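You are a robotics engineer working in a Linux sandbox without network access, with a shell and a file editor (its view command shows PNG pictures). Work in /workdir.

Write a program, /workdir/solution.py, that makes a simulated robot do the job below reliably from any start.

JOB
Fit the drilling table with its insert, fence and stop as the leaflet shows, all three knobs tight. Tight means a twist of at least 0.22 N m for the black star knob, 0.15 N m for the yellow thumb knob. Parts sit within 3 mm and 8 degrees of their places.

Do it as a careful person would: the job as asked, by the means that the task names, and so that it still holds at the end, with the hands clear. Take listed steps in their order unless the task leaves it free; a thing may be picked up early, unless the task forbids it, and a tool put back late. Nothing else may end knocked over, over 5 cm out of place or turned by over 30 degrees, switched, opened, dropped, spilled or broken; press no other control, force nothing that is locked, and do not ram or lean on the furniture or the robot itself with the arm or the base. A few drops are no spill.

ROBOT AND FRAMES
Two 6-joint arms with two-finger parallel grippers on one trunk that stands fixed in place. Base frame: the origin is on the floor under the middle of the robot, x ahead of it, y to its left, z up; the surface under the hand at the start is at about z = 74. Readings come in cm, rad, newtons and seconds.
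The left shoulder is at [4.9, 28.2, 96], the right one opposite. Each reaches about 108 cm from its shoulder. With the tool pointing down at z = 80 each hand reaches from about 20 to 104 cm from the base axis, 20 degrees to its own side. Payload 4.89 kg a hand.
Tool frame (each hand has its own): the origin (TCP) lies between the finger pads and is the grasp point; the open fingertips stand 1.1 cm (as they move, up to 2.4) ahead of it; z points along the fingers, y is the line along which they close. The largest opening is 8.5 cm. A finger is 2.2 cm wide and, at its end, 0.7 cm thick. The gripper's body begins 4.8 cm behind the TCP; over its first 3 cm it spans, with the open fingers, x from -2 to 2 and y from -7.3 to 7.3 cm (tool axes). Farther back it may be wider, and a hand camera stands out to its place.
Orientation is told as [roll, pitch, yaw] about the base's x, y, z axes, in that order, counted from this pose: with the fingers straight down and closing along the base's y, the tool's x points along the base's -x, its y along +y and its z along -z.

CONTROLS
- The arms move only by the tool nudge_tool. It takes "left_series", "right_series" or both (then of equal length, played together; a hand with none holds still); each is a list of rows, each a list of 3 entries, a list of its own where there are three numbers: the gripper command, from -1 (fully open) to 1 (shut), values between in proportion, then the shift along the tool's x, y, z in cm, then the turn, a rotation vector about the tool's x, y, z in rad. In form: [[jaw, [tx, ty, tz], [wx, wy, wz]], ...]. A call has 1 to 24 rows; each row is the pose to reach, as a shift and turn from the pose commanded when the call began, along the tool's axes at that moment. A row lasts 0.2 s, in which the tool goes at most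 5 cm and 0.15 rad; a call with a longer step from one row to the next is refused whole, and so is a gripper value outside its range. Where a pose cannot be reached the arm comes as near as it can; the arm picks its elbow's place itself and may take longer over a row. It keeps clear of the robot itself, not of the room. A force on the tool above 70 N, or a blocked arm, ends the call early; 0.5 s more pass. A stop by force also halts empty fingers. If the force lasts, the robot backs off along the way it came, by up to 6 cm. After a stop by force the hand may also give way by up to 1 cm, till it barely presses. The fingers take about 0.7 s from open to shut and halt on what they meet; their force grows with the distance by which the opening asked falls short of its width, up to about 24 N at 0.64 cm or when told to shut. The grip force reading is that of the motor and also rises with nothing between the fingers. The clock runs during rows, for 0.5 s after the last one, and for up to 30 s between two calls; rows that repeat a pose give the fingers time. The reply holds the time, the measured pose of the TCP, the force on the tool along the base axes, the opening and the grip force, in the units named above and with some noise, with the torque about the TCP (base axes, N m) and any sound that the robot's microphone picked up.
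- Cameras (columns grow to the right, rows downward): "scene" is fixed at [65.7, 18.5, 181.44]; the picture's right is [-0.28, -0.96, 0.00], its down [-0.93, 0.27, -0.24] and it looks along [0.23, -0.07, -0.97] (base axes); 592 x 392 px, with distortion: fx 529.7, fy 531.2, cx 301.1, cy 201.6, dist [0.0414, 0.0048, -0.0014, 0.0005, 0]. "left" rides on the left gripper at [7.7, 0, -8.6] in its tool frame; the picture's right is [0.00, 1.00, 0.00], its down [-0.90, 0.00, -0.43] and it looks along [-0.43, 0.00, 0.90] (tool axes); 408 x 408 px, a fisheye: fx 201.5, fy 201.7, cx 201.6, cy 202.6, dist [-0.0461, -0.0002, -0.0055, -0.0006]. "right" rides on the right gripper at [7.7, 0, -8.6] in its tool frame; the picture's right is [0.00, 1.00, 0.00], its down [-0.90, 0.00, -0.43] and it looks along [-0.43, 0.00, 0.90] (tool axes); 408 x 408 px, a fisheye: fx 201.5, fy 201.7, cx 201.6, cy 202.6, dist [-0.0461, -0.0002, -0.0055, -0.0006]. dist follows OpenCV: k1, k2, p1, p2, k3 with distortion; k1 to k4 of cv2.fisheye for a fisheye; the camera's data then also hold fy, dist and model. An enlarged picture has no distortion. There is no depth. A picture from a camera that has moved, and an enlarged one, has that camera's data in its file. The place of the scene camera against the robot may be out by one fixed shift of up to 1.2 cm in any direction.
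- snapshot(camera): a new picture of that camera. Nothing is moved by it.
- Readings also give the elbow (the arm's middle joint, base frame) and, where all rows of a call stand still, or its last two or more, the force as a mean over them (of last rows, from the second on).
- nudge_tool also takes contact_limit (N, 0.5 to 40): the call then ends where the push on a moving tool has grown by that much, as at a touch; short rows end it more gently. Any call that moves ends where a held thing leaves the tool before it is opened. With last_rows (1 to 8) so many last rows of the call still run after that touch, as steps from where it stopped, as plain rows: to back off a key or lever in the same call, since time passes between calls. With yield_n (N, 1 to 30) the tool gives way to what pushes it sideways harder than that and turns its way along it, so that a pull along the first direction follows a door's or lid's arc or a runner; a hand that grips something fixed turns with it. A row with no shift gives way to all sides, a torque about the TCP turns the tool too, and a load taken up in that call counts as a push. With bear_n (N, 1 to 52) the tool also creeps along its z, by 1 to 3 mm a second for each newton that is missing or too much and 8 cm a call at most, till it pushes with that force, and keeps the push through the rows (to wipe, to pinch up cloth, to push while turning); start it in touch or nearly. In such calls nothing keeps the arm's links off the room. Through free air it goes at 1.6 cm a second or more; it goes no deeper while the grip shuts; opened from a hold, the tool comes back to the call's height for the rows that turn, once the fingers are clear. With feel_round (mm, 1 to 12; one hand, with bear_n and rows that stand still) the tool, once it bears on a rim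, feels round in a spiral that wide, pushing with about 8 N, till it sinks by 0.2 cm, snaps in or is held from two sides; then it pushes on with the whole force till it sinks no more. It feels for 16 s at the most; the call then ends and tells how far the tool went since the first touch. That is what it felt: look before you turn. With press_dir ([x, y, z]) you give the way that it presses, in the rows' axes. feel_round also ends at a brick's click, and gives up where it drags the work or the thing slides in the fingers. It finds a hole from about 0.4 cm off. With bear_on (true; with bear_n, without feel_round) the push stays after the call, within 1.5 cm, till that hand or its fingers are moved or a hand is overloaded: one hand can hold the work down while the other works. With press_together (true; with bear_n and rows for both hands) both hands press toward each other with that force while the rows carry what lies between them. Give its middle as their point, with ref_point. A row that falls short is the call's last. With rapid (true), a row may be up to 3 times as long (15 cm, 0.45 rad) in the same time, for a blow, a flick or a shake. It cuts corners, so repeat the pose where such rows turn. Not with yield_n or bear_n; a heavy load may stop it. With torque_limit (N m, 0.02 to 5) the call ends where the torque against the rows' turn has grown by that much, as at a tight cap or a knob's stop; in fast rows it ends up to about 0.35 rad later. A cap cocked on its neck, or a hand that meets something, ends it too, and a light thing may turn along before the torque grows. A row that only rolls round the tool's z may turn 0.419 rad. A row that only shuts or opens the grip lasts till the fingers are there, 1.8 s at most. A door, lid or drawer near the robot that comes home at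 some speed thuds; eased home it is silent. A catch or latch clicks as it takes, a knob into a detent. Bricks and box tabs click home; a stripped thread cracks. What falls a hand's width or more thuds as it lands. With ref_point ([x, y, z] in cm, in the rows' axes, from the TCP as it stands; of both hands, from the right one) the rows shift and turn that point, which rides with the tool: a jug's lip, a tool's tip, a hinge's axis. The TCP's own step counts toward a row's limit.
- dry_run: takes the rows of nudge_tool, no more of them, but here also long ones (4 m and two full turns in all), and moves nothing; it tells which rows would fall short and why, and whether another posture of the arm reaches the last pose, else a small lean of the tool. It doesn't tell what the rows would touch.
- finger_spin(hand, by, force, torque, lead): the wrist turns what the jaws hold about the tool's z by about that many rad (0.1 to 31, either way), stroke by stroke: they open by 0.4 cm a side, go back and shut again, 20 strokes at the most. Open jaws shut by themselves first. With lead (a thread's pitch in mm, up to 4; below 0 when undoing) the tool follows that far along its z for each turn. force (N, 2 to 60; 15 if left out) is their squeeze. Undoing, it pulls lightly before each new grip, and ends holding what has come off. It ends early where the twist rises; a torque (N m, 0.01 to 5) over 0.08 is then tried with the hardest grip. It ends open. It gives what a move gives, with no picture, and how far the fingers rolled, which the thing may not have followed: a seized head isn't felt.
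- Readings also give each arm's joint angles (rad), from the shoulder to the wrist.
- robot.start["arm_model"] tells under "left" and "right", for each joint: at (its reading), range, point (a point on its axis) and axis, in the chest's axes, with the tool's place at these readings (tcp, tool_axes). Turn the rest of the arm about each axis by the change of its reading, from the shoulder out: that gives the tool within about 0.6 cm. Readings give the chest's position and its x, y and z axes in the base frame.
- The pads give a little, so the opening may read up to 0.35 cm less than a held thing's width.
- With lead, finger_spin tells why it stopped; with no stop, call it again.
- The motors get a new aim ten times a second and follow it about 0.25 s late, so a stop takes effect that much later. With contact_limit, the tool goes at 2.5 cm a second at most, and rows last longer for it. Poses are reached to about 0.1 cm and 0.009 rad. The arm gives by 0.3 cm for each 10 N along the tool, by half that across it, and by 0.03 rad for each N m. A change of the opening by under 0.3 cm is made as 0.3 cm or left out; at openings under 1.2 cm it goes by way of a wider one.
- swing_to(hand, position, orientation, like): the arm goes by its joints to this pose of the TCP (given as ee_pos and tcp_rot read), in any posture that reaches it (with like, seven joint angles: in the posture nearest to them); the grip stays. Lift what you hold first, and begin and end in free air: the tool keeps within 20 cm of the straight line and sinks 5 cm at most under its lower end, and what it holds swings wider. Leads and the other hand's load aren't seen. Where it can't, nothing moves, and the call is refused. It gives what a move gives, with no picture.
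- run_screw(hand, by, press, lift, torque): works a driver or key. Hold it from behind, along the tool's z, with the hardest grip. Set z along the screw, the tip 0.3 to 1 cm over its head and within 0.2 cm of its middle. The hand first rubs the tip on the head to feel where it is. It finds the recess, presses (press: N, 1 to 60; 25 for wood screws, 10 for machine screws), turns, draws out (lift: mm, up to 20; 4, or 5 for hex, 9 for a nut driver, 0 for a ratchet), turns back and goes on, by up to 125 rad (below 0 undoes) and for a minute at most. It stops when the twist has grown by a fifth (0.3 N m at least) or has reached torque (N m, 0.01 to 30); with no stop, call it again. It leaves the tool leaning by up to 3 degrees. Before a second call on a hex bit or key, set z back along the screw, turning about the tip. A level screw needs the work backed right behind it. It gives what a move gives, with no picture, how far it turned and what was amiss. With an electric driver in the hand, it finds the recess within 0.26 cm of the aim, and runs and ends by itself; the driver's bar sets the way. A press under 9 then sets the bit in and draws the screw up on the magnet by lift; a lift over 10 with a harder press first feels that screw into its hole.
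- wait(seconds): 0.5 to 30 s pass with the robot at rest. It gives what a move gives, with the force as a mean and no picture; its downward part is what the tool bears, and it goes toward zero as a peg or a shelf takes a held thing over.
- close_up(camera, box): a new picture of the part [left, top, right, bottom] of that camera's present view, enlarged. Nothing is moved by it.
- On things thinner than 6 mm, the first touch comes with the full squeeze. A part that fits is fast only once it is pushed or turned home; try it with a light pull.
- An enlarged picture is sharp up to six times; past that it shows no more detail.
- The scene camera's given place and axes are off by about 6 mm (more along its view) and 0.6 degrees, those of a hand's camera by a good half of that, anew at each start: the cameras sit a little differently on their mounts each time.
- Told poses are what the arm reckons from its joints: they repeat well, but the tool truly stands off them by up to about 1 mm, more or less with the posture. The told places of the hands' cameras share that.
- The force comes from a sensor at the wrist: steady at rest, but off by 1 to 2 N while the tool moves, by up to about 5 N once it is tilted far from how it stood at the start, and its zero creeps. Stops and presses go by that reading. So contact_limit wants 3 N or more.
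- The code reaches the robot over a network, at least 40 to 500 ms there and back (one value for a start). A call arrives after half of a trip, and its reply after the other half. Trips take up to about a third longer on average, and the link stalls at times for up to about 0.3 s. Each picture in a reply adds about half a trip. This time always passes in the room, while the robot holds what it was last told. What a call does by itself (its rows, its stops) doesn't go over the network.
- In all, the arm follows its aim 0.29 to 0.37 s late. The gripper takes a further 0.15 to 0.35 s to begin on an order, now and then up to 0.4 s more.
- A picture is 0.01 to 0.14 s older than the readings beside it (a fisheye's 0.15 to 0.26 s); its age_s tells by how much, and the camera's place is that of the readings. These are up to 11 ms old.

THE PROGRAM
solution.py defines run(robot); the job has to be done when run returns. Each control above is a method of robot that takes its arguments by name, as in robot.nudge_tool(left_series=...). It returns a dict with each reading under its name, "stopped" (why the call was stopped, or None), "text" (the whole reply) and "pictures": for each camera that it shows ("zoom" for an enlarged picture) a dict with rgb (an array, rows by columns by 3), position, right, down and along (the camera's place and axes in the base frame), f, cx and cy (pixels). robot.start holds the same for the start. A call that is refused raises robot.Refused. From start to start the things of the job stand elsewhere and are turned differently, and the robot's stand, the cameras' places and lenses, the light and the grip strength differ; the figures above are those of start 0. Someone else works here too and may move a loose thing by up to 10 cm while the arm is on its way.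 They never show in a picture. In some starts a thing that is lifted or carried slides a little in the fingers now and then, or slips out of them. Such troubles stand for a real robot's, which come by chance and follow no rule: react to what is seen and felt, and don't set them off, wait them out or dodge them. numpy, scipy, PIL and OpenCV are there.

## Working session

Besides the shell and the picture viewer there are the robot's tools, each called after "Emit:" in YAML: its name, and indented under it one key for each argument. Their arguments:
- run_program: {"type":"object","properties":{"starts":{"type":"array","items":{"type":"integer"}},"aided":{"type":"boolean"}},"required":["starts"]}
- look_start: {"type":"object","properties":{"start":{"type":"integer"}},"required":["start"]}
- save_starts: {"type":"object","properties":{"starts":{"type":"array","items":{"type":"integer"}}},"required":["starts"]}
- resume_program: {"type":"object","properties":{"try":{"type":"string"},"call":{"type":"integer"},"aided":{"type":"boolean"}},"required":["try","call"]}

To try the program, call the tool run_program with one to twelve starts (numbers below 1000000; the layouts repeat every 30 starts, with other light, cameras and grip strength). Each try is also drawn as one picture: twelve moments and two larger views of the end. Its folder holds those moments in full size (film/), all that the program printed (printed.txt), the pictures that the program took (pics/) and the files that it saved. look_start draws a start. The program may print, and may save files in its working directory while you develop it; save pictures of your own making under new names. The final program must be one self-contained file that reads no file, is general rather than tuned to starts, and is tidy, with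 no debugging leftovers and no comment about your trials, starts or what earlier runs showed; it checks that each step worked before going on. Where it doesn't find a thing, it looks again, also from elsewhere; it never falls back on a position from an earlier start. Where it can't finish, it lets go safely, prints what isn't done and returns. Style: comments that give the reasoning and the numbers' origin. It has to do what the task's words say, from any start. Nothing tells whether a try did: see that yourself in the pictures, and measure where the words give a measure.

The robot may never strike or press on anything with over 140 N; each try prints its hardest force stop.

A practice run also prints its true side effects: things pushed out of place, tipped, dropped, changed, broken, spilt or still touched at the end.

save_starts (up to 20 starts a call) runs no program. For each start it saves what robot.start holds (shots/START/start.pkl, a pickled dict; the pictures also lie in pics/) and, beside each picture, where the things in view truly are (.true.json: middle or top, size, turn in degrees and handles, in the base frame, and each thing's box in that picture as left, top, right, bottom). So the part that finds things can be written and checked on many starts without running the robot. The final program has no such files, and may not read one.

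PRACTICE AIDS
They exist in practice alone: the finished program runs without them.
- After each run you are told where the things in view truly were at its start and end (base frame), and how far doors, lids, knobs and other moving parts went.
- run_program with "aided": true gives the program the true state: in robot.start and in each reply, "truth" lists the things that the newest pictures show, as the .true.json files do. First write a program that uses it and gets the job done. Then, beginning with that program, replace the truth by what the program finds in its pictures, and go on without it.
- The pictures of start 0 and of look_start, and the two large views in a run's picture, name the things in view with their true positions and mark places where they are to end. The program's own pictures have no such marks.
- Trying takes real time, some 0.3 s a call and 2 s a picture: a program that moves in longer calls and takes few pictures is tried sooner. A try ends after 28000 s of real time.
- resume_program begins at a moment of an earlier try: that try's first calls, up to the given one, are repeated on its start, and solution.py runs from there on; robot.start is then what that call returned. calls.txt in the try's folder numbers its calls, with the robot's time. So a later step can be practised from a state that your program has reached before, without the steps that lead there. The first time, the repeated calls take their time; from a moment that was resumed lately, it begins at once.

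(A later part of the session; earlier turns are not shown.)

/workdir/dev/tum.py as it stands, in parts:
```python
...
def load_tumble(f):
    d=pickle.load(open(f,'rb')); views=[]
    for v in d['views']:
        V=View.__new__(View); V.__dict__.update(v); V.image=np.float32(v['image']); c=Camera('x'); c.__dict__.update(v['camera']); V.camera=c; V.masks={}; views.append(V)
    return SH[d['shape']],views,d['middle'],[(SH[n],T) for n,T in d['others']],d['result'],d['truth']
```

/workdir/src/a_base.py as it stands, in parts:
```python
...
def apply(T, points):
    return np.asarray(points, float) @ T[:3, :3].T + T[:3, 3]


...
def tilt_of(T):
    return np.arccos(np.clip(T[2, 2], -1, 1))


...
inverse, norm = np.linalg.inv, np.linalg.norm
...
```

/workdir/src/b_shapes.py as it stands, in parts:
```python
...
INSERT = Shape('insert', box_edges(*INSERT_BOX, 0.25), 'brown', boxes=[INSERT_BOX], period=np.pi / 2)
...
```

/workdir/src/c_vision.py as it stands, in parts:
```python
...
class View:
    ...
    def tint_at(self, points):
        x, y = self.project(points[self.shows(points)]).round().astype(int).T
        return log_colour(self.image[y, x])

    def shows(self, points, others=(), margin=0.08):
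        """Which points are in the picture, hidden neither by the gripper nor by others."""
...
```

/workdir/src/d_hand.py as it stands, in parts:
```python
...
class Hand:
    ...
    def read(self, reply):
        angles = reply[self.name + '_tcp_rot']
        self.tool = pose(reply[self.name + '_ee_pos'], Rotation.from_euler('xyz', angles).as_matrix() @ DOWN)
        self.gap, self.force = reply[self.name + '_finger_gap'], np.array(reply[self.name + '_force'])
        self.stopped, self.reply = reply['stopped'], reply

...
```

```bash
cd /workdir && cat src/d_hand.py src/e_grips.py dev/log.py
```

```text
# ------------------------------------------------------------------------------------ hands

class Failed(Exception):
    """The job cannot be finished."""


class Retry(Exception):
    """Something was not as expected: look again and repeat the step."""


DOWN = np.diag([-1.0, 1.0, -1.0])
OPEN, SHUT = 8.5, 0.0


def tool_pose(position, yaw=0.0, lean=0.0):
    """Fingers down and closing along y at yaw 0; lean points them away from the camera's side."""
    return pose(position, turn((0, 0, yaw)) @ DOWN @ turn((0, -lean, 0)))


def tool_yaw(T):
    return np.arctan2(-T[0, 1], T[1, 1])


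def between(A, B, step=4.0, angle=0.13):
    """Poses from A (left out) to B, within a row's limits of 5 cm and 0.15 rad. The turn about the
    upright goes the way that the wrist can: never through a yaw of 180 degrees."""
    shift, yaw = B[:3, 3] - A[:3, 3], tool_yaw(B) - tool_yaw(A)
    rest = rotvec(A[:3, :3].T @ turn((0, 0, -yaw)) @ B[:3, :3])
    n = int(max(1, np.ceil(norm(shift) / step), np.ceil((abs(yaw) + norm(rest)) / angle)))
    return [pose(A[:3, 3] + s * shift, turn((0, 0, s * yaw)) @ A[:3, :3] @ turn(s * rest))
            for s in np.arange(1, n + 1) / n]


class Hand:
    def __init__(self, robot, name):
        self.robot, self.name, self.side = robot, name, 1 if name == 'left' else -1
        self.camera, self.opening = Camera(name), OPEN
        self.load, self.held, self.width = None, None, None     # a part, its pose in the tool, its width
        self.read(robot.start)
        self.aim = self.tool                      # rows count from the pose commanded last
        self.pivot = np.array(robot.start['arm_model'][name]['point'][0])
        self.lens = robot.start['pictures'][name]
        self.eye = inverse(self.tool) @ View(self.lens, self.camera).told

    def read(self, reply):
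        angles = reply[self.name + '_tcp_rot']
        self.tool = pose(reply[self.name + '_ee_pos'], Rotation.from_euler('xyz', angles).as_matrix() @ DOWN)
        self.gap, self.force = reply[self.name + '_finger_gap'], np.array(reply[self.name + '_force'])
        self.stopped, self.reply = reply['stopped'], reply

    def rows(self, poses):
        jaw = float(1 - self.opening / 4.25)
        steps = [inverse(self.aim) @ T for T in poses]
        return {self.name + '_series': [[jaw, D[:3, 3].tolist(), rotvec(D[:3, :3]).tolist()] for D in steps]}

    def play(self, poses, **options):
        """Run through the poses; returns whether it got to the end without a stop."""
        for first in range(0, len(poses), 22):
            part = poses[first:first + 22]
            self.read(self.robot.nudge_tool(**self.rows(part), **options))
            miss = inverse(part[-1]) @ self.tool
            miss = np.r_[miss[:3, 3], rotvec(miss[:3, :3])]
            # A free move lands within 0.1 cm and 0.009 rad of its aim, so the reading corrects
            # the aim kept here only in part; after anything else the reading is all there is.
            landed = not self.stopped and norm(miss[:3]) < 0.2 and norm(miss[3:]) < 0.015
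            self.aim = part[-1] @ pose(0.3 * miss[:3], turn(0.3 * miss[3:])) if landed else self.tool
            log('    %s t=%.1f' % (self.name, self.reply['t']), np.round(self.tool[:3, 3], 2), 'F', self.force, 'gap', self.gap, (self.stopped or '')[:70], options or '')
            self.check_load()
            if self.stopped:
                return False
        return True

    def check_load(self):
        part = self.load
        if part is None:
            return
        part.pose = self.tool @ self.held
        if 'left the tool' in (self.stopped or '') or self.gap < self.width - 0.8:
            self.load, part.lost = None, True
            raise Retry('the %s slipped out of the fingers' % part.shape.name)

    def go(self, *targets, step=4.0, still=0, **options):
        """Straight moves through the targets, then as many rows at rest as still says."""
        poses = []
        for A, B in zip((self.aim,) + targets, targets):
            poses += between(A, B, step)
        return self.play(poses + poses[-1:] * still, **options)

    def rise(self, by, **options):
        return self.go(shifted(self.aim, by * UP), **options)

    def feel_to(self, T):
        """Move by short rows, so that a touch ends the move gently; returns whether it touched."""
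        return not self.go(T, step=0.15, contact_limit=4)

    def press_down(self, force, **options):
        self.play([self.aim] * 4, bear_n=force, press_dir=(-self.aim[2, :3]).tolist(), **options)

    def grip(self, opening):
        self.opening = float(np.clip(opening, SHUT, OPEN))
        self.play([self.aim] * 3)

    def release(self, by):
        self.load = None
        self.grip(self.gap + by)

    def spin(self, torque, pitch):
        self.read(self.robot.finger_spin(hand=self.name, by=31, force=15, torque=torque, lead=pitch))
        self.aim, self.opening = self.tool, self.gap
        log('  spin t=%.0f' % self.reply['t'], np.round(self.tool[:3, 3], 2), self.reply['fingers rolled'], self.reply['strokes'], self.stopped)

    def try_twist(self, enough):
        """Grip hard and wind up in small steps; returns the twist that was borne, in N m."""
        def twist():
            return self.reply[self.name + '_ft_torque'][2]

        self.play([self.aim] * 3)
        idle = twist()
        self.grip(SHUT)
        for _ in range(15):
            self.play([self.aim @ flat(0, 0, 0, 0.02)] * 3)
            log('  twist %.2f idle %.2f' % (twist(), idle), '%.3f' % tool_yaw(self.tool))
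            if twist() - idle > enough:
                break
        return twist() - idle

    def reaches(self, T):
        """With 1.5 cm to spare: at full stretch the arm moves badly."""
        outward = unit((T[:3, 3] - self.pivot) * (1, 1, 0))
        poses = [shifted(T, 1.5 * outward + z * UP) for z in (3, 0)]
        return 'every row is in reach' in self.robot.dry_run(**self.rows(poses))['text']

    def settle_at(self, T, tolerance=0.025):
        """The joints stick, so a move lands up to 0.07 cm off and small corrections are swallowed.
        Step up and towards the robot and come back, until the level error and the yaw are small."""
        self.go(T)
        for attempt in range(8):
            miss = inverse(T) @ self.tool
            off, askew = norm((self.tool - T)[:2, 3]), abs(rotvec(miss[:3, :3])[2])
            if off < tolerance * (1 + attempt / 6) and askew < 0.003 * (1 + attempt / 6):
                return
            a = wrap(1.9 * attempt, np.pi)
            aside = shifted(T, (-0.3 * np.cos(a), 0.3 * np.sin(a), 0.3))
            self.go(aside @ pose(rotation=turn((0, 0, 0.04 * (askew > 0.003)))), T)

    def look(self, point, radius):
        """An enlarged picture of what lies within radius of the point."""
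        q = apply(inverse(self.tool @ self.eye), point)
        angle = np.arccos(unit(q)[2])
        f, k1 = self.lens['f'], self.lens['dist'][0]
        middle = (self.lens['cx'], self.lens['cy']) + f * angle * (1 + k1 * angle ** 2) * unit(q[:2])
        half = np.clip(f * np.arctan(radius / norm(q)), 30, 140)
        size = np.array(self.lens['rgb'].shape[1::-1])
        middle = np.clip(middle, half, size - half)
        box = np.r_[middle - half, middle + half].astype(int).tolist()
        picture = self.robot.close_up(camera=self.name, box=box)['pictures']['zoom']
        # The camera's told place and the tool's have different offsets; moves go by the tool's.
        picture = dict(picture, position=(self.tool @ self.eye)[:3, 3])
        return View(picture, self.camera, self.tool, self.gap)

    def viewpoint(self, point, distance, yaw, lean=0.0):
        """The tool pose from which the camera has the point straight ahead."""
        T = tool_pose((0, 0, 0), yaw, lean)
        return shifted(T, point - apply(T @ self.eye, (0, 0, distance)))


# -------------------------------------------------------------------------- grips and fits

class Grip:
    """Pads on two faces, width apart, about a point of the part; yaw and roll are the tool's in the
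    part's frame. The fingertips go depth past the point, or spare less if they meet something first."""

    def __init__(self, point, yaw, width, depth, spare=0.8, play=1.0, roll=0.0):
        self.frame = pose(point, turn((roll, 0, 0))) @ tool_pose((0, 0, 0), yaw)
        self.width, self.opening, self.depth, self.spare = width, width + play, depth, spare

    def tool(self, T, lean):
        ahead = self.depth - fingertip_reach(self.width)
        return T @ self.frame @ pose(rotation=turn((0, -lean, 0))) @ pose((0, 0, ahead))


def way_up(G):
    """The fingers come and go between the planes of the two faces, as near to upright as may be."""
    return unit(UP - G[2, 1] * G[:3, 1])


def knob_grips(knob, across_flats, across_lobes):
    """On the rim of the head: with the pads' ends or, if it lies on its head, with their corners."""
    head = (knob.neck + knob.height) / 2
    return [Grip((0, 0, z), yaw, (across_flats, across_lobes)[k % 2], 0.9, 0.5)
            for z in (head, head - 1.15) for k, yaw in enumerate(turns(12))
            ] + endwise((0, 0, knob.height / 2), knob.height)


def endwise(point, length):
    """Grips on the top and the bottom of a part that lies on its side."""
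    return [Grip(point, 0, length, 0.8, 0.5, roll=roll) for roll in (np.pi / 2, -np.pi / 2)]


# Grips to fit a part with. They are as deep as its place allows, since it may slide in the fingers.
# The insert is best taken along the pocket's notches; across them, its lower half must stay free.
FITTING_GRIPS = {
    INSERT: [Grip((0, 0, 0.8), yaw, 5.0, 0.55, 0.5, 0.7) for yaw in turns(2, np.pi / 2)]
            + [Grip((0, 0, 1.0), yaw, 5.0, 0.35, 0.2, 0.7) for yaw in turns(2)],
    FENCE: [Grip((0, 0, 3.0), yaw, 1.8, 1.2, play=1.2) for yaw in turns(2, np.pi / 2)],
    WASHER: [Grip((0, 0, 0.15), yaw, 2.4, 0.65) for yaw in turns(8)],
    STAR: [Grip((0, 0, 3.45), yaw, 3.8, 1.6) for yaw in turns(6)],
    THUMB: [Grip((0, 0, 2.2), yaw, 2.75, 1.4) for yaw in turns(6)],
    STOP: [Grip((-2.4, 0, 4.2), 0, 3.4, 1.0)],
}
# Grips for a part that has fallen over or is hemmed in, to stand it on a free bit of the bench.
RESCUE_GRIPS = {
    INSERT: [Grip(turn((0, 0, yaw)) @ (along, 0, 0.9), yaw, 5.0, 0.5, 0.4, 0.7)
             for along in (0, 1.4, -1.4, 2.1, -2.1) for yaw in turns(4)],
    FENCE: [Grip((0, y, 3.4), yaw, 1.8, 1.0, 0.6) for y in (0, -3) for yaw in turns(2, np.pi / 2)],
    WASHER: [Grip((0, 0, 0.15), yaw, 2.4, 0.65, play=0.6) for yaw in turns(24)],
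    STAR: knob_grips(STAR, 3.8, 4.1), THUMB: knob_grips(THUMB, 2.75, 2.95),
    STOP: [Grip((-2.2, 0, z), yaw, 3.4, 0.9, 0.5) for z in (3.2, 4.2, 1.8) for yaw in turns(2)]
          + [Grip((-1.13, 0, 4.5), yaw, 4.45, 0.9, 0.5) for yaw in turns(2, np.pi / 2)]
          + endwise((-2.1, 0, STOP_HEIGHT / 2), STOP_HEIGHT),
}

# entry: how far above its place a part meets the stud or the pocket. slack: how far above it the
# part may be let go, where the fingers cannot follow. yaw, lean: the tool's liked turn and most
# lean. standoff: the stop's block comes down this far in front of the wall, whose edge would catch it.
Fit = namedtuple('Fit', 'entry slack yaw lean standoff', defaults=(0.0, 0.3, 0.0))
FITS = {
    INSERT: Fit(INSERT_HEIGHT, 0.9, np.pi / 2, 0.0),
    FENCE: Fit(STUD_HEIGHT, 0.3, np.pi / 2, 0.0),
    WASHER: Fit(STUD_HEIGHT - FOOT_HEIGHT, 0.9),
    STAR: Fit(0.5, 0.22),
    STOP: Fit(PIN_HEIGHT - FENCE_HEIGHT, 0.3, standoff=0.6),
    THUMB: Fit(0.4, 0.2),
}
# travel: from where a knob rests on the thread's start to its seat. pitch: mm, M8 and M6.
# tight: what the job asks, in N m. torque: what is applied, well above that and short of stripping.
Thread = namedtuple('Thread', 'travel pitch tight torque')
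THREADS = {STAR: Thread(0.7, 1.25, 0.22, 0.44), THUMB: Thread(0.6, 1.0, 0.15, 0.33)}


def log(*a):
    with open('log.txt', 'a') as f: print(*a, file=f)
def fmt(T): return '%s yaw %.3f tilt %.3f'%(np.round(T[:3,3],2),yaw_of(T),tilt_of(T))
STRESS = None


class Watch:
    """dev only: reports changes in the truth"""
    def __init__(s, robot):
        s.robot, s.start, s.known, s.n, s.Refused = robot, robot.start, [], 0, robot.Refused
        s.see(robot.start)
    def see(s, r):
        Watch.n = s.n
        if r.get("truth"): Watch.last = r["truth"]
        for t in [t for t in r.get('truth') or [] if 'centre' in t]:
            key=(t['name'],np.array(t['centre']),t.get('tilt',0))
            if not any(k[0]==key[0] and norm(k[1]-key[1])<0.25 and abs(k[2]-key[2])<2 for k in s.known):
                s.known.append(key)
                if s.n: log('   TRUTH #%d'%s.n,t['name'],t['centre'],t.get('yaw'),t.get('tilt',0))
    def __getattr__(s, name):
        def call(**k):
            r=STRESS(s,k) if STRESS and name=='nudge_tool' else None
            if r is None: r=getattr(s.robot,name)(**k); s.n+=1
            s.see(r)
            if r.get('stopped') and 'as much as was asked' not in r['stopped']: log('   STOP #%d'%s.n,name,r['stopped'])
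            return r
        return call


_find_tumbled = find_tumbled
def find_tumbled(shape, views, middle, others):
    import pickle, os
    result = _find_tumbled(shape, views, middle, others)
    if os.path.exists('log.txt') and hasattr(Watch, 'last'):
        pickle.dump(dict(shape=shape.name, middle=middle, others=[(s.name, T) for s, T in others], result=result, truth=Watch.last,
            views=[dict(v.__dict__, image=np.float16(v.image), masks={}, camera=dict(v.camera.__dict__)) for v in views]), open('tumble%04d.pkl' % Watch.n, 'wb'))
    return result
```

```bash
cd /workdir && cat dev/t11.py dev/t12.py dev/tum.py; ls runs/035_start70 runs/035_start71; ls runs/035_start71/pics | tail -20
```

```text
exec(open('/workdir/dev/tum.py').read())
ims=[]
for f in sys.argv[1:]:
    shape,views,middle,others,res,truth=load_tumble(f)
    print(f,res[1],[round(float(colour_share(shape,res[0],v,others)),2) for v in views],refine(shape,res[0],views,FREE,0.1,others)[1])
    ims+=[cv2.resize(draw(v,[(shape,res[0])],2)[int(v.size[1]*.5):int(v.size[1]*1.5),int(v.size[0]*.5):int(v.size[0]*1.5)],(400,400)) for v in views]
save('/tmp/a.png',ims,3)
exec(open('/workdir/dev/tum.py').read())
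TN={v.name:k for k,v in NAMES.items()}
fs=sorted(glob.glob('runs/%s/tumble*.pkl'%(sys.argv[3] if len(sys.argv)>3 else '*')))[int(sys.argv[1])::int(sys.argv[2])]
for f in fs:
    shape,views,middle,others,res,truth=load_tumble(f)
    t0=time.time(); T,w=find_tumbled(shape,views,middle,others)
    ts=[t for t in truth if t['name']==TN[shape.name]]
    t=min(ts,key=lambda t:norm(np.array(t['centre'])-middle)) if ts else dict(centre=[0,0,0])
    print(f[5:],shape.name[:5],'old %.2f new %.2f'%(res[1],w),'err %.2f'%norm(apply(T,shape.middle)-t['centre']),'tilt %.0f/%d'%(np.degrees(tilt_of(T)),t.get('tilt',0)),'%.0fs'%(time.time()-t0),flush=True)
exec(open('/workdir/dev/load.py').read())
log=lambda *a:None
SH={s.name:s for s in (TABLE,INSERT,FENCE,STOP,WASHER,STAR,THUMB,BOARD,RISER)}
def load_tumble(f):
    d=pickle.load(open(f,'rb')); views=[]
    for v in d['views']:
        V=View.__new__(View); V.__dict__.update(v); V.image=np.float32(v['image']); c=Camera('x'); c.__dict__.update(v['camera']); V.camera=c; V.masks={}; views.append(V)
    return SH[d['shape']],views,d['middle'],[(SH[n],T) for n,T in d['others']],d['result'],d['truth']
runs/035_start70:
calls.txt
film
film.png
log.txt
pics
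printed.txt
solution.py
tumble0122.pkl
tumble0171.pkl
tumble0231.pkl

runs/035_start71:
calls.txt
film
film.png
log.txt
pics
printed.txt
solution.py
tumble0100.pkl
103_zoom.json
103_zoom.png
104_zoom.json
104_zoom.png
105_zoom.json
105_zoom.png
106_zoom.json
106_zoom.png
107_zoom.json
107_zoom.png
110_zoom.json
110_zoom.png
114_zoom.json
114_zoom.png
117_zoom.json
117_zoom.png
121_zoom.json
121_zoom.png
125_zoom.json
125_zoom.png
```

```bash
cd /workdir && python3 dev/t11.py runs/035_start71/tumble0100.pkl runs/035_start70/tumble0231.pkl runs/035_start70/tumble0171.pkl; grep -n "seek\|make out\|proud" runs/035_start70/log.txt | tail
```

```text
runs/035_start71/tumble0100.pkl 0.8407079646017699 [0.22, 0.67, 0.56] 0.8282828282828283
runs/035_start70/tumble0231.pkl 0.9328358208955224 [0.9, 0.4, 0.7] 0.875
runs/035_start70/tumble0171.pkl 0.9751552795031055 [1.0, 1.0, 1.0] 0.9751552795031055
108:  seek insert [(0.65, [82.0, 31.0]), (0.65, [82.0, 31.0]), (0.65, [82.0, 31.0]), (0.63, [82.0, 31.0]), (0.63, [82.0, 31.0]), (0.64, [61.0, 10.0]), (0.62, [61.0, 10.0]), (0.35, [63.0, 11.0])]
112:  make out insert [82.65 30.91 74.83] yaw -3.133 tilt 0.330 [82.43 30.92 75.48] from [82.  30.9 76.5] [82.4 31.  75.3] worth 0.98
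153:  seek insert [(0.64, [82.0, 30.0]), (0.64, [82.0, 30.0]), (0.63, [82.0, 30.0]), (0.63, [82.0, 30.0]), (0.63, [82.0, 30.0]), (0.64, [61.0, 10.0]), (0.64, [61.0, 10.0]), (0.29, [80.0, 29.0])]
157:  make out insert [82.51 30.46 74.79] yaw 3.122 tilt 0.325 [82.29 30.46 75.44] from [81.6 30.  76.5] [82.3 30.6 75.4] worth 0.98
205:  insert proud -0.68
211:  seek insert [(0.61, [61.0, 10.0]), (0.6, [60.0, 10.0]), (0.59, [67.0, 16.0]), (0.58, [66.0, 15.0]), (0.3, [64.0, 14.0]), (0.3, [65.0, 17.0]), (0.44, [57.0, -54.0]), (0.41, [64.0, -54.0])]
215:  make out insert [61.11 10.12 74.11] yaw 3.077 tilt 0.123 [61.09 10.2  74.79] from [60.6 10.1 76.5] [60.6 10.1 76.5] worth 0.93
```

View /tmp/a.png

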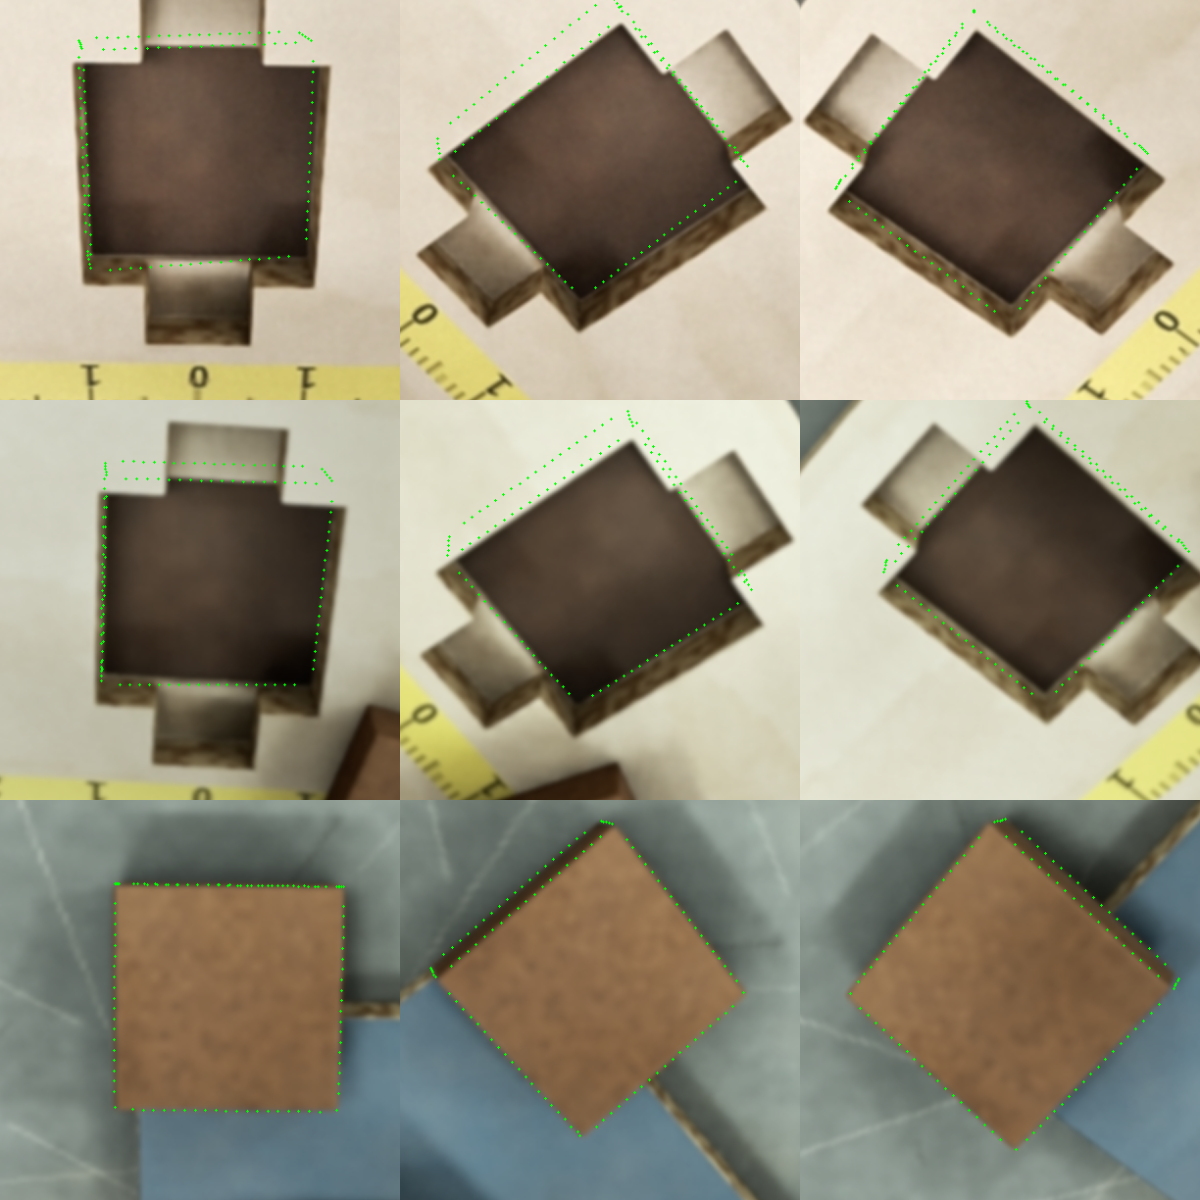

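```bash
cd /workdir && cat > dev/t13.py <<'EOF'
exec(open('/workdir/dev/tum.py').read())
for f in sorted(glob.glob('runs/*/tumble*.pkl')):
    try: shape,views,middle,others,res,truth=load_tumble(f)
    except Exception as e: continue
    if shape is not INSERT: continue
    core=apply(res[0],shape.core); out=[]
    for v in views:
        c=core[v.shows(core,others)]
        if len(c)>3: out.append(np.round(np.median(v.tint_at(c),0)-v.camera.grey,2))
    ts=[t for t in truth if 'insert' in t['name']]
    e=norm(apply(res[0],shape.middle)-ts[0]['centre']) if ts else -1
    print(f[5:],'%.2f err %.1f'%(res[1],e),np.round(apply(res[0],shape.middle),1),'tilt %.2f'%tilt_of(res[0]),*out)
EOF
python3 dev/t13.py; cat dev/load.py; ls dev; ls shots | wc -l
```

```text
032_start43/tumble0132.pkl 0.61 err 19.8 [44.6 16.5 80. ] tilt 1.90 [ 0.18  0.25 -0.69] [ 0.18  0.2  -0.59] [ 0.21  0.22 -0.59]
032_start43/tumble0141.pkl 0.64 err 0.4 [61.5  6.6 76.6] tilt 2.90 [ 0.35  0.3  -0.36] [ 0.35  0.29 -0.37] [ 0.36  0.31 -0.54]
032_start43/tumble0150.pkl 0.49 err 31.7 [41.6 29.6 85.7] tilt 1.87 [0.15 0.18 0.05] [ 0.16  0.13 -0.25] [ 0.21  0.22 -0.57]
032_start43/tumble0165.pkl 0.68 err 0.3 [61.6  6.6 76.7] tilt 0.26 [ 0.36  0.31 -0.55] [ 0.35  0.29 -0.41] [ 0.36  0.31 -0.42]
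032_start43/tumble0174.pkl 0.51 err 18.3 [43.7  9.9 80.2] tilt 1.15 [ 0.17  0.2  -0.68] [ 0.18  0.17 -0.53] [ 0.21  0.24 -0.68]
032_start43/tumble0183.pkl 0.91 err 0.1 [61.4  6.5 76.9] tilt 2.80 [ 0.35  0.3  -0.46] [ 0.35  0.3  -0.4 ] [ 0.37  0.32 -0.51]
032_start43/tumble0268.pkl 0.57 err 18.0 [44.7 15.3 79.7] tilt 1.23 [ 0.19  0.25 -0.55] [ 0.18  0.19 -0.63] [ 0.2   0.21 -0.66]
032_start43/tumble0277.pkl 0.96 err 0.1 [60.2  6.7 77.1] tilt 0.43 [ 0.35  0.3  -0.4 ] [ 0.35  0.3  -0.48] [ 0.36  0.31 -0.49]
032_start43/tumble0387.pkl 0.60 err 27.3 [43.6 25.5 83.7] tilt 1.23 [ 0.13  0.15 -0.  ] [ 0.16  0.14 -0.17] [ 0.17  0.18 -0.15]
032_start43/tumble0396.pkl 0.96 err 0.0 [60.   4.6 77.3] tilt 2.67 [ 0.33  0.29 -0.33] [ 0.33  0.28 -0.28] [ 0.34  0.3  -0.28]
032_start43/tumble0522.pkl 0.62 err 19.7 [44.4 14.9 80.7] tilt 1.23 [ 0.19  0.24 -0.65] [ 0.19  0.19 -0.71] [ 0.19  0.22 -0.56]
032_start43/tumble0531.pkl 0.98 err 0.1 [61.1  5.1 77.2] tilt 3.14 [ 0.33  0.28 -0.23] [ 0.33  0.28 -0.2 ] [ 0.35  0.29 -0.48]
032_start44/tumble0133.pkl 0.99 err 0.1 [62.7  7.7 77.2] tilt 0.00 [ 0.29  0.29 -0.33] [ 0.29  0.28 -0.28] [ 0.31  0.29 -0.35]
032_start44/tumble0234.pkl 0.94 err 0.1 [61.2  7.6 77.2] tilt 0.16 [ 0.3   0.29 -0.38] [ 0.3   0.29 -0.34] [ 0.32  0.29 -0.46]
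032_start44/tumble0353.pkl 0.98 err 0.1 [62.5  6.9 77.3] tilt 3.14 [ 0.28  0.29 -0.29] [ 0.3   0.29 -0.42] [ 0.31  0.29 -0.47]
032_start44/tumble0456.pkl 0.97 err 0.1 [61.7  7.3 77.3] tilt 0.01 [ 0.29  0.29 -0.34] [ 0.3   0.29 -0.38] [ 0.32  0.29 -0.42]
032_start45/tumble0131.pkl 0.93 err 0.1 [61.1  7.5 76.8] tilt 0.36 [ 0.35  0.3  -0.6 ] [ 0.34  0.29 -0.46] [ 0.35  0.3  -0.46]
032_start45/tumble0232.pkl 0.82 err 0.1 [61.6  6.  77.3] tilt 0.09 [ 0.33  0.28 -0.44] [ 0.32  0.28 -0.39] [ 0.34  0.29 -0.37]
032_start45/tumble0336.pkl 0.66 err 0.1 [61.3  5.7 76.8] tilt 0.11 [ 0.32  0.28 -0.36] [ 0.32  0.29 -0.31] [ 0.33  0.29 -0.41]
032_start45/tumble0346.pkl 0.42 err 21.4 [46.4 -9.5 78. ] tilt 1.98 [ 0.2   0.21 -0.24] [ 0.14  0.14 -0.25] [ 0.16  0.19 -0.76]
032_start45/tumble0356.pkl 0.66 err 0.1 [61.3  5.7 76.9] tilt 0.11 [ 0.34  0.29 -0.47] [ 0.33  0.28 -0.34] [ 0.33  0.28 -0.34]
032_start45/tumble0371.pkl 0.59 err 1.3 [61.1  6.8 76. ] tilt 0.13 [ 0.34  0.29 -0.49] [ 0.32  0.28 -0.37] [ 0.33  0.28 -0.38]
032_start45/tumble0380.pkl 0.44 err 1.3 [61.1  6.3 75.6] tilt 0.30 [ 0.32  0.28 -0.27] [ 0.32  0.28 -0.32] [ 0.33  0.28 -0.4 ]
032_start45/tumble0389.pkl 0.65 err 0.2 [61.3  5.7 76.6] tilt 0.13 [ 0.33  0.28 -0.35] [ 0.32  0.28 -0.33] [ 0.33  0.28 -0.33]
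032_start45/tumble0402.pkl 0.45 err 16.1 [45.5  9.2 77.3] tilt 1.98 [ 0.15  0.16 -0.25] [ 0.14  0.15 -0.12] [ 0.17  0.23 -0.92]
032_start45/tumble0414.pkl 0.48 err 35.6 [ 44.9 -25.3  82.7] tilt 1.97 [ 0.19  0.21 -1.09] [ 0.18  0.17 -0.53] [ 0.19  0.19 -0.37]
032_start45/tumble0423.pkl 0.46 err 39.4 [ 45.  -29.6  82.3] tilt 2.00 [ 0.21  0.25 -0.84] [ 0.18  0.17 -0.49] [ 0.19  0.19 -0.57]
032_start45/tumble0438.pkl 0.53 err 48.0 [95.4 39.5 79. ] tilt 1.14 [ 0.4   0.28 -0.2 ] [ 0.43  0.28 -0.26] [ 0.37  0.28 -0.16]
032_start45/tumble0448.pkl 0.65 err 49.2 [95.2 41.4 75. ] tilt 2.82 [ 0.37  0.25 -0.18] [ 0.43  0.29 -0.25] [ 0.37  0.26 -0.14]
032_start45/tumble0459.pkl 0.44 err 48.8 [96.3 39.8 77.1] tilt 1.15 [ 0.37  0.27 -0.18] [ 0.43  0.29 -0.18] [ 0.38  0.26 -0.22]
032_start45/tumble0471.pkl 0.67 err 22.2 [43.8 18.5 81.8] tilt 1.85 [ 0.17  0.17 -0.74] [ 0.19  0.2  -0.68]
032_start45/tumble0480.pkl 0.38 err 11.7 [54.  14.8 78.3] tilt 1.25 [ 0.12  0.18 -0.32] [ 0.01  0.03 -0.4 ] [ 0.    0.02 -0.4 ]
032_start45/tumble0489.pkl 0.51 err 25.0 [44.5 23.5 81.9] tilt 1.20 [ 0.15  0.17 -0.44] [ 0.16  0.18 -0.69] [ 0.17  0.19 -0.89]
032_start45/tumble0509.pkl 0.46 err 76.1 [107.8 -54.5  78.9] tilt 0.98 [ 0.17  0.15 -0.24] [ 0.01 -0.01  0.25] [ 0.2   0.26 -0.06]
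032_start45/tumble0521.pkl 0.33 err 64.7 [ 76.2 -56.9  81.5] tilt 1.67 [ 0.19  0.21 -0.56] [ 0.18  0.18 -0.32]
032_start45/tumble0530.pkl 0.43 err 51.2 [ 46.4 -43.1  80.4] tilt 2.02 [ 0.2   0.19 -0.17] [ 0.17  0.17 -0.2 ] [ 0.19  0.18 -0.42]
032_start45/tumble0539.pkl 0.40 err 62.6 [ 72.7 -55.6  81.2] tilt 1.95 [ 0.19  0.15 -0.53] [ 0.25  0.27 -0.61] [ 0.19  0.18 -0.52]
032_start45/tumble0552.pkl 0.18 err 16.4 [67.2 21.1 77.2] tilt 1.39 [ 0.01  0.03 -0.41] [ 0.    0.01 -0.14] [ 0.09  0.06 -0.04]
032_start45/tumble0563.pkl 0.76 err 55.9 [94.8 50.5 75.8] tilt 0.03 [ 0.35  0.26 -0.12] [ 0.39  0.27 -0.2 ] [ 0.36  0.24 -0.13]
032_start45/tumble0595.pkl 0.67 err 0.1 [61.3  5.8 76.8] tilt 3.04 [ 0.33  0.28 -0.33] [ 0.32  0.28 -0.24] [ 0.33  0.29 -0.39]
032_start45/tumble0604.pkl 0.57 err 0.3 [61.   5.8 76.7] tilt 0.35 [ 0.32  0.28 -0.3 ] [ 0.33  0.29 -0.36] [ 0.33  0.29 -0.38]
032_start45/tumble0614.pkl 0.52 err 23.8 [ 46.9 -13.1  77.2] tilt 1.21 [ 0.19  0.21 -0.47] [ 0.15  0.16 -0.23] [ 0.16  0.18 -1.12]
032_start45/tumble0633.pkl 0.00 err 42.2 [95.4 30.5 74.8] tilt 0.42 [ 0.33  0.22 -0.07] [ 0.39  0.29 -0.18] [ 0.38  0.25 -0.18]
032_start45/tumble0644.pkl 0.80 err 56.2 [95.1 50.6 75.1] tilt 0.42 [ 0.36  0.26 -0.17] [ 0.4   0.28 -0.18] [ 0.35  0.25 -0.07]
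032_start45/tumble0669.pkl 0.97 err 0.1 [61.2  5.8 76.8] tilt 2.81 [ 0.33  0.29 -0.35] [ 0.32  0.28 -0.36] [ 0.34  0.29 -0.4 ]
032_start45/tumble0765.pkl 0.90 err 0.1 [61.   7.6 76.8] tilt 0.39 [ 0.35  0.3  -0.55] [ 0.34  0.29 -0.44] [ 0.35  0.3  -0.48]
034_start60/tumble0140.pkl 0.57 err 26.5 [96.5 51.  75.4] tilt 0.29 [0.31 0.26 0.05] [0.35 0.3  0.  ] [ 0.51  0.36 -0.43]
034_start60/tumble0151.pkl 0.42 err 26.6 [97.  50.9 74.6] tilt 3.02 [ 0.57  0.39 -0.58] [ 0.31  0.29 -0.01] [ 0.54  0.36 -0.47]
034_start60/tumble0160.pkl 0.17 err 23.5 [60.8 36.2 76.4] tilt 1.17 [ 0.01 -0.01  0.12] [0.02 0.   0.11] [0.   0.   0.07]
034_start60/tumble0175.pkl 0.98 err 0.1 [83.  28.3 75.4] tilt 2.89 [ 0.32  0.28 -0.27] [ 0.33  0.28 -0.38] [ 0.34  0.29 -0.44]
034_start67/tumble0118.pkl 0.98 err 0.0 [88.6 35.7 75.6] tilt 0.01 [ 0.33  0.28 -0.4 ] [ 0.33  0.28 -0.31] [ 0.34  0.29 -0.41]
035_start68/tumble0125.pkl 0.99 err 0.1 [78.7 22.9 74.7] tilt 0.00 [ 0.31  0.28 -0.26] [ 0.31  0.27 -0.28] [ 0.33  0.29 -0.43]
035_start69/tumble0118.pkl 0.97 err 0.1 [86.9 33.  75.6] tilt 0.01 [ 0.33  0.27 -0.41] [ 0.33  0.28 -0.4 ] [ 0.33  0.27 -0.39]
035_start70/tumble0122.pkl 0.98 err 0.1 [82.4 30.9 75.5] tilt 0.33 [ 0.34  0.29 -0.36] [ 0.34  0.29 -0.36] [ 0.35  0.29 -0.39]
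035_start70/tumble0171.pkl 0.98 err 0.1 [82.3 30.5 75.4] tilt 0.33 [ 0.34  0.29 -0.34] [ 0.35  0.29 -0.33] [ 0.35  0.29 -0.4 ]
035_start70/tumble0231.pkl 0.93 err 7.9 [61.1 10.2 74.8] tilt 0.12 [ 0.27  0.17 -0.83] [ 0.27  0.16 -0.74] [ 0.27  0.17 -0.86]
035_start71/tumble0100.pkl 0.84 err 38.0 [61.1  8.3 74.8] tilt 0.22 [ 0.28  0.16 -0.86] [ 0.28  0.16 -0.89] [ 0.28  0.17 -0.82]
035_start72/tumble0118.pkl 0.98 err 0.0 [90.1 32.7 75.6] tilt 0.01 [ 0.32  0.28 -0.3 ] [ 0.33  0.28 -0.34] [ 0.34  0.3  -0.51]
035_start73/tumble0120.pkl 0.98 err 0.0 [87.  30.3 75.6] tilt 0.00 [ 0.28  0.28 -0.26] [ 0.28  0.27 -0.23] [ 0.29  0.27 -0.19]
035_start73/tumble0168.pkl 0.79 err 22.9 [61.1  5.7 74.6] tilt 0.11 [ 0.24  0.15 -0.73] [ 0.24  0.15 -0.82] [ 0.24  0.16 -0.8 ]
035_start73/tumble0177.pkl 0.98 err 0.1 [80.6 17.5 74.8] tilt 3.14 [ 0.29  0.29 -0.22] [ 0.29  0.29 -0.17] [ 0.3   0.3  -0.21]
035_start73/tumble0244.pkl 0.91 err 0.1 [61.1  5.  76.7] tilt 2.80 [ 0.29  0.29 -0.22] [ 0.29  0.29 -0.23] [ 0.3   0.3  -0.22]
import pickle, time, sys, glob
src=''.join(open(f).read() for f in sorted(glob.glob('/workdir/src/*.py')))+open('/workdir/dev/log.py').read()
exec(compile(src,'src','exec'))
R0=np.diag([-1.,1,-1])
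NAMES={'drilling table':TABLE,'drilling insert':INSERT,'drilling fence':FENCE,'fence stop':STOP,'fence washer':WASHER,'black star knob':STAR,'yellow thumb knob':THUMB,'knob board':BOARD,'fence board':BOARD}
def truth_pose(t):
    s=NAMES[t['name']]; yaw=np.radians(t['yaw']+90); x,y,_=t['centre']; z0,z1=t['foot_top_z']
    off={'fence':-2.26,'stop':1.135}.get(s.name,0)
    z=z0+2.5 if s is TABLE else z0
    if s in (STAR,THUMB): yaw+=np.pi/2
    return s,flat(x+off*np.cos(yaw),y+off*np.sin(yaw),z,yaw)
def draw(view,items,scale=1):
    im=cv2.resize(np.clip(view.image,0,255).astype(np.uint8),None,fx=scale,fy=scale,interpolation=cv2.INTER_CUBIC)
    for s,T in items:
        _,px,_=view.edges_of(s,T)
        for u in px: cv2.circle(im,tuple(np.round((u+.5)*scale-.5).astype(int)),0 if scale<2 else 1,(0,255,0),-1)
    return im
def save(name,ims,cols):
    h=max(i.shape[0] for i in ims);w=max(i.shape[1] for i in ims)
    W=np.zeros((h*((len(ims)+cols-1)//cols),w*cols,3),np.uint8)
    for k,i in enumerate(ims): W[k//cols*h:k//cols*h+i.shape[0],k%cols*w:k%cols*w+i.shape[1]]=i
    cv2.imwrite(name,W[...,::-1])
build.sh
dist.py
e1.py
e2.py
e3.py
e4.py
e5.py
e6.py
e7.py
ed.py
geo.py
geo2.py
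geo3.py
lib0.py
load.py
log.py
mont.py
plan.sh
show.sh
story.sh
stress.py
t1.py
t10.py
t11.py
t12.py
t13.py
t14.py
t2.py
t3.py
t4.py
t5.py
t6.py
t7.py
t8.py
t9.py
tab.pkl
tum.py
withsrc.sh
x1.py
x2.py
x3.py
x4.py
x5.py
20
```

```bash
cd /workdir && ls runs; ls shots/0 shots/0/pics; ls runs/034_start60/pics | head -40; head -30 runs/034_start60/calls.txt | cut -c1-150; python3 -c "
import json;print(json.load(open('runs/034_start60/pics/'+sorted(__import__('os').listdir('runs/034_start60/pics'))[8])))"; cat dev/t14.py | head -40
```

```text
002_start0
003_start0
004_start0
005_start0
006_start0
007_start0
008_start0
009_start0
010_start0
011_start12
011_start16
011_start17
011_start3
011_start5
011_start8
012_start0
013_start0
014_start0
015_start0
016_start0
017_start0
018_start0
019_start0
020_start1
021_start2
021_start3
021_start4
021_start5
021_start6
021_start7
022_start10
022_start11
022_start12
022_start13
022_start14
022_start15
022_start16
022_start17
022_start18
022_start19
022_start8
022_start9
023_start10
023_start12
023_start14
023_start15
023_start4
023_start8
024_start14
025_start14
026_start30
026_start31
026_start32
026_start33
027_start34
027_start35
027_start36
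028_start37
028_start38
028_start39
028_start40
029_start0
030_start41
030_start42
031_start41
031_start42
032_start43
032_start44
032_start45
033_start46
033_start47
033_start48
033_start49
034_start60
034_start61
034_start62
034_start63
034_start64
034_start65
034_start66
034_start67
035_start68
035_start69
035_start70
035_start71
035_start72
035_start73
shots/0:
pics
start.pkl

shots/0/pics:
000_left.json
000_left.png
000_left.true.json
000_right.json
000_right.png
000_right.true.json
000_scene.json
000_scene.png
000_scene.true.json
000_left.json
000_left.png
000_right.json
000_right.png
000_scene.json
000_scene.png
004_zoom.json
004_zoom.png
009_zoom.json
009_zoom.png
012_zoom.json
012_zoom.png
013_zoom.json
013_zoom.png
014_zoom.json
014_zoom.png
015_zoom.json
015_zoom.png
016_zoom.json
016_zoom.png
017_zoom.json
017_zoom.png
018_zoom.json
018_zoom.png
019_zoom.json
019_zoom.png
020_zoom.json
020_zoom.png
021_zoom.json
021_zoom.png
022_zoom.json
022_zoom.png
026_zoom.json
026_zoom.png
030_zoom.json
030_zoom.png
034_zoom.json
034_zoom.png
038_zoom.json
038_zoom.png
1 2.3 s nudge_tool
2 2.4 s dry_run
3 4.7 s nudge_tool
4 4.8 s close_up
5 7.7 s nudge_tool
6 7.8 s dry_run
7 11.9 s nudge_tool
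8 11.9 s close_up
9 14.9 s nudge_tool
10 15.0 s close_up
11 15.1 s close_up
12 15.2 s close_up
13 15.3 s close_up
14 15.3 s close_up
15 15.4 s close_up
16 15.5 s close_up
17 15.6 s close_up
18 15.6 s close_up
19 15.7 s close_up
20 15.8 s close_up
21 29.6 s dry_run
22 33.3 s nudge_tool
23 33.4 s close_up
24 39.2 s dry_run
25 42.6 s nudge_tool
26 42.6 s close_up
27 45.3 s dry_run
28 49.6 s nudge_tool
29 49.6 s close_up
30 52.0 s dry_run
{'position': [46.56, -9.99, 106.49], 'right': [0.0005, 1.0, 0.0005], 'down': [0.9027, -0.0007, 0.4302], 'along': [0.4302, 0.0003, -0.9027], 'f': 488.2, 'cx': 205.6, 'cy': 205.8, 'age_s': 0.159}
exec(open('/workdir/dev/load.py').read())
import json
log=print
p=json.load(open('runs/031_start41/pics/701_zoom.json')); p['rgb']=cv2.imread('runs/031_start41/pics/701_zoom.png')[...,::-1]
c=Camera('l'); c.grey=np.array([-.05,.03,5.0])
l=[x for x in open('runs/031_start41/log.txt') if x.startswith('calib left')][0]
import re
a,b=re.findall(r'\[([^]]*)\]',l)[1:]
c.mount=pose(np.array(a.split(),float),turn(np.array(b.split(),float)))
class Hd: pass
h=Hd(); h.tool=tool_pose((57.1,45.98,79.93),0,0.5); h.gap=3.4
h.load=Part(STOP,flat(60,46,75.5)); h.held=inverse(h.tool)@h.load.pose
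h.look=lambda *a: View(p,c,h.tool,3.4)
J=Job.__new__(Job); J.parts=[h.load]
J.check_hold(h); print(fmt(h.load.pose))
```

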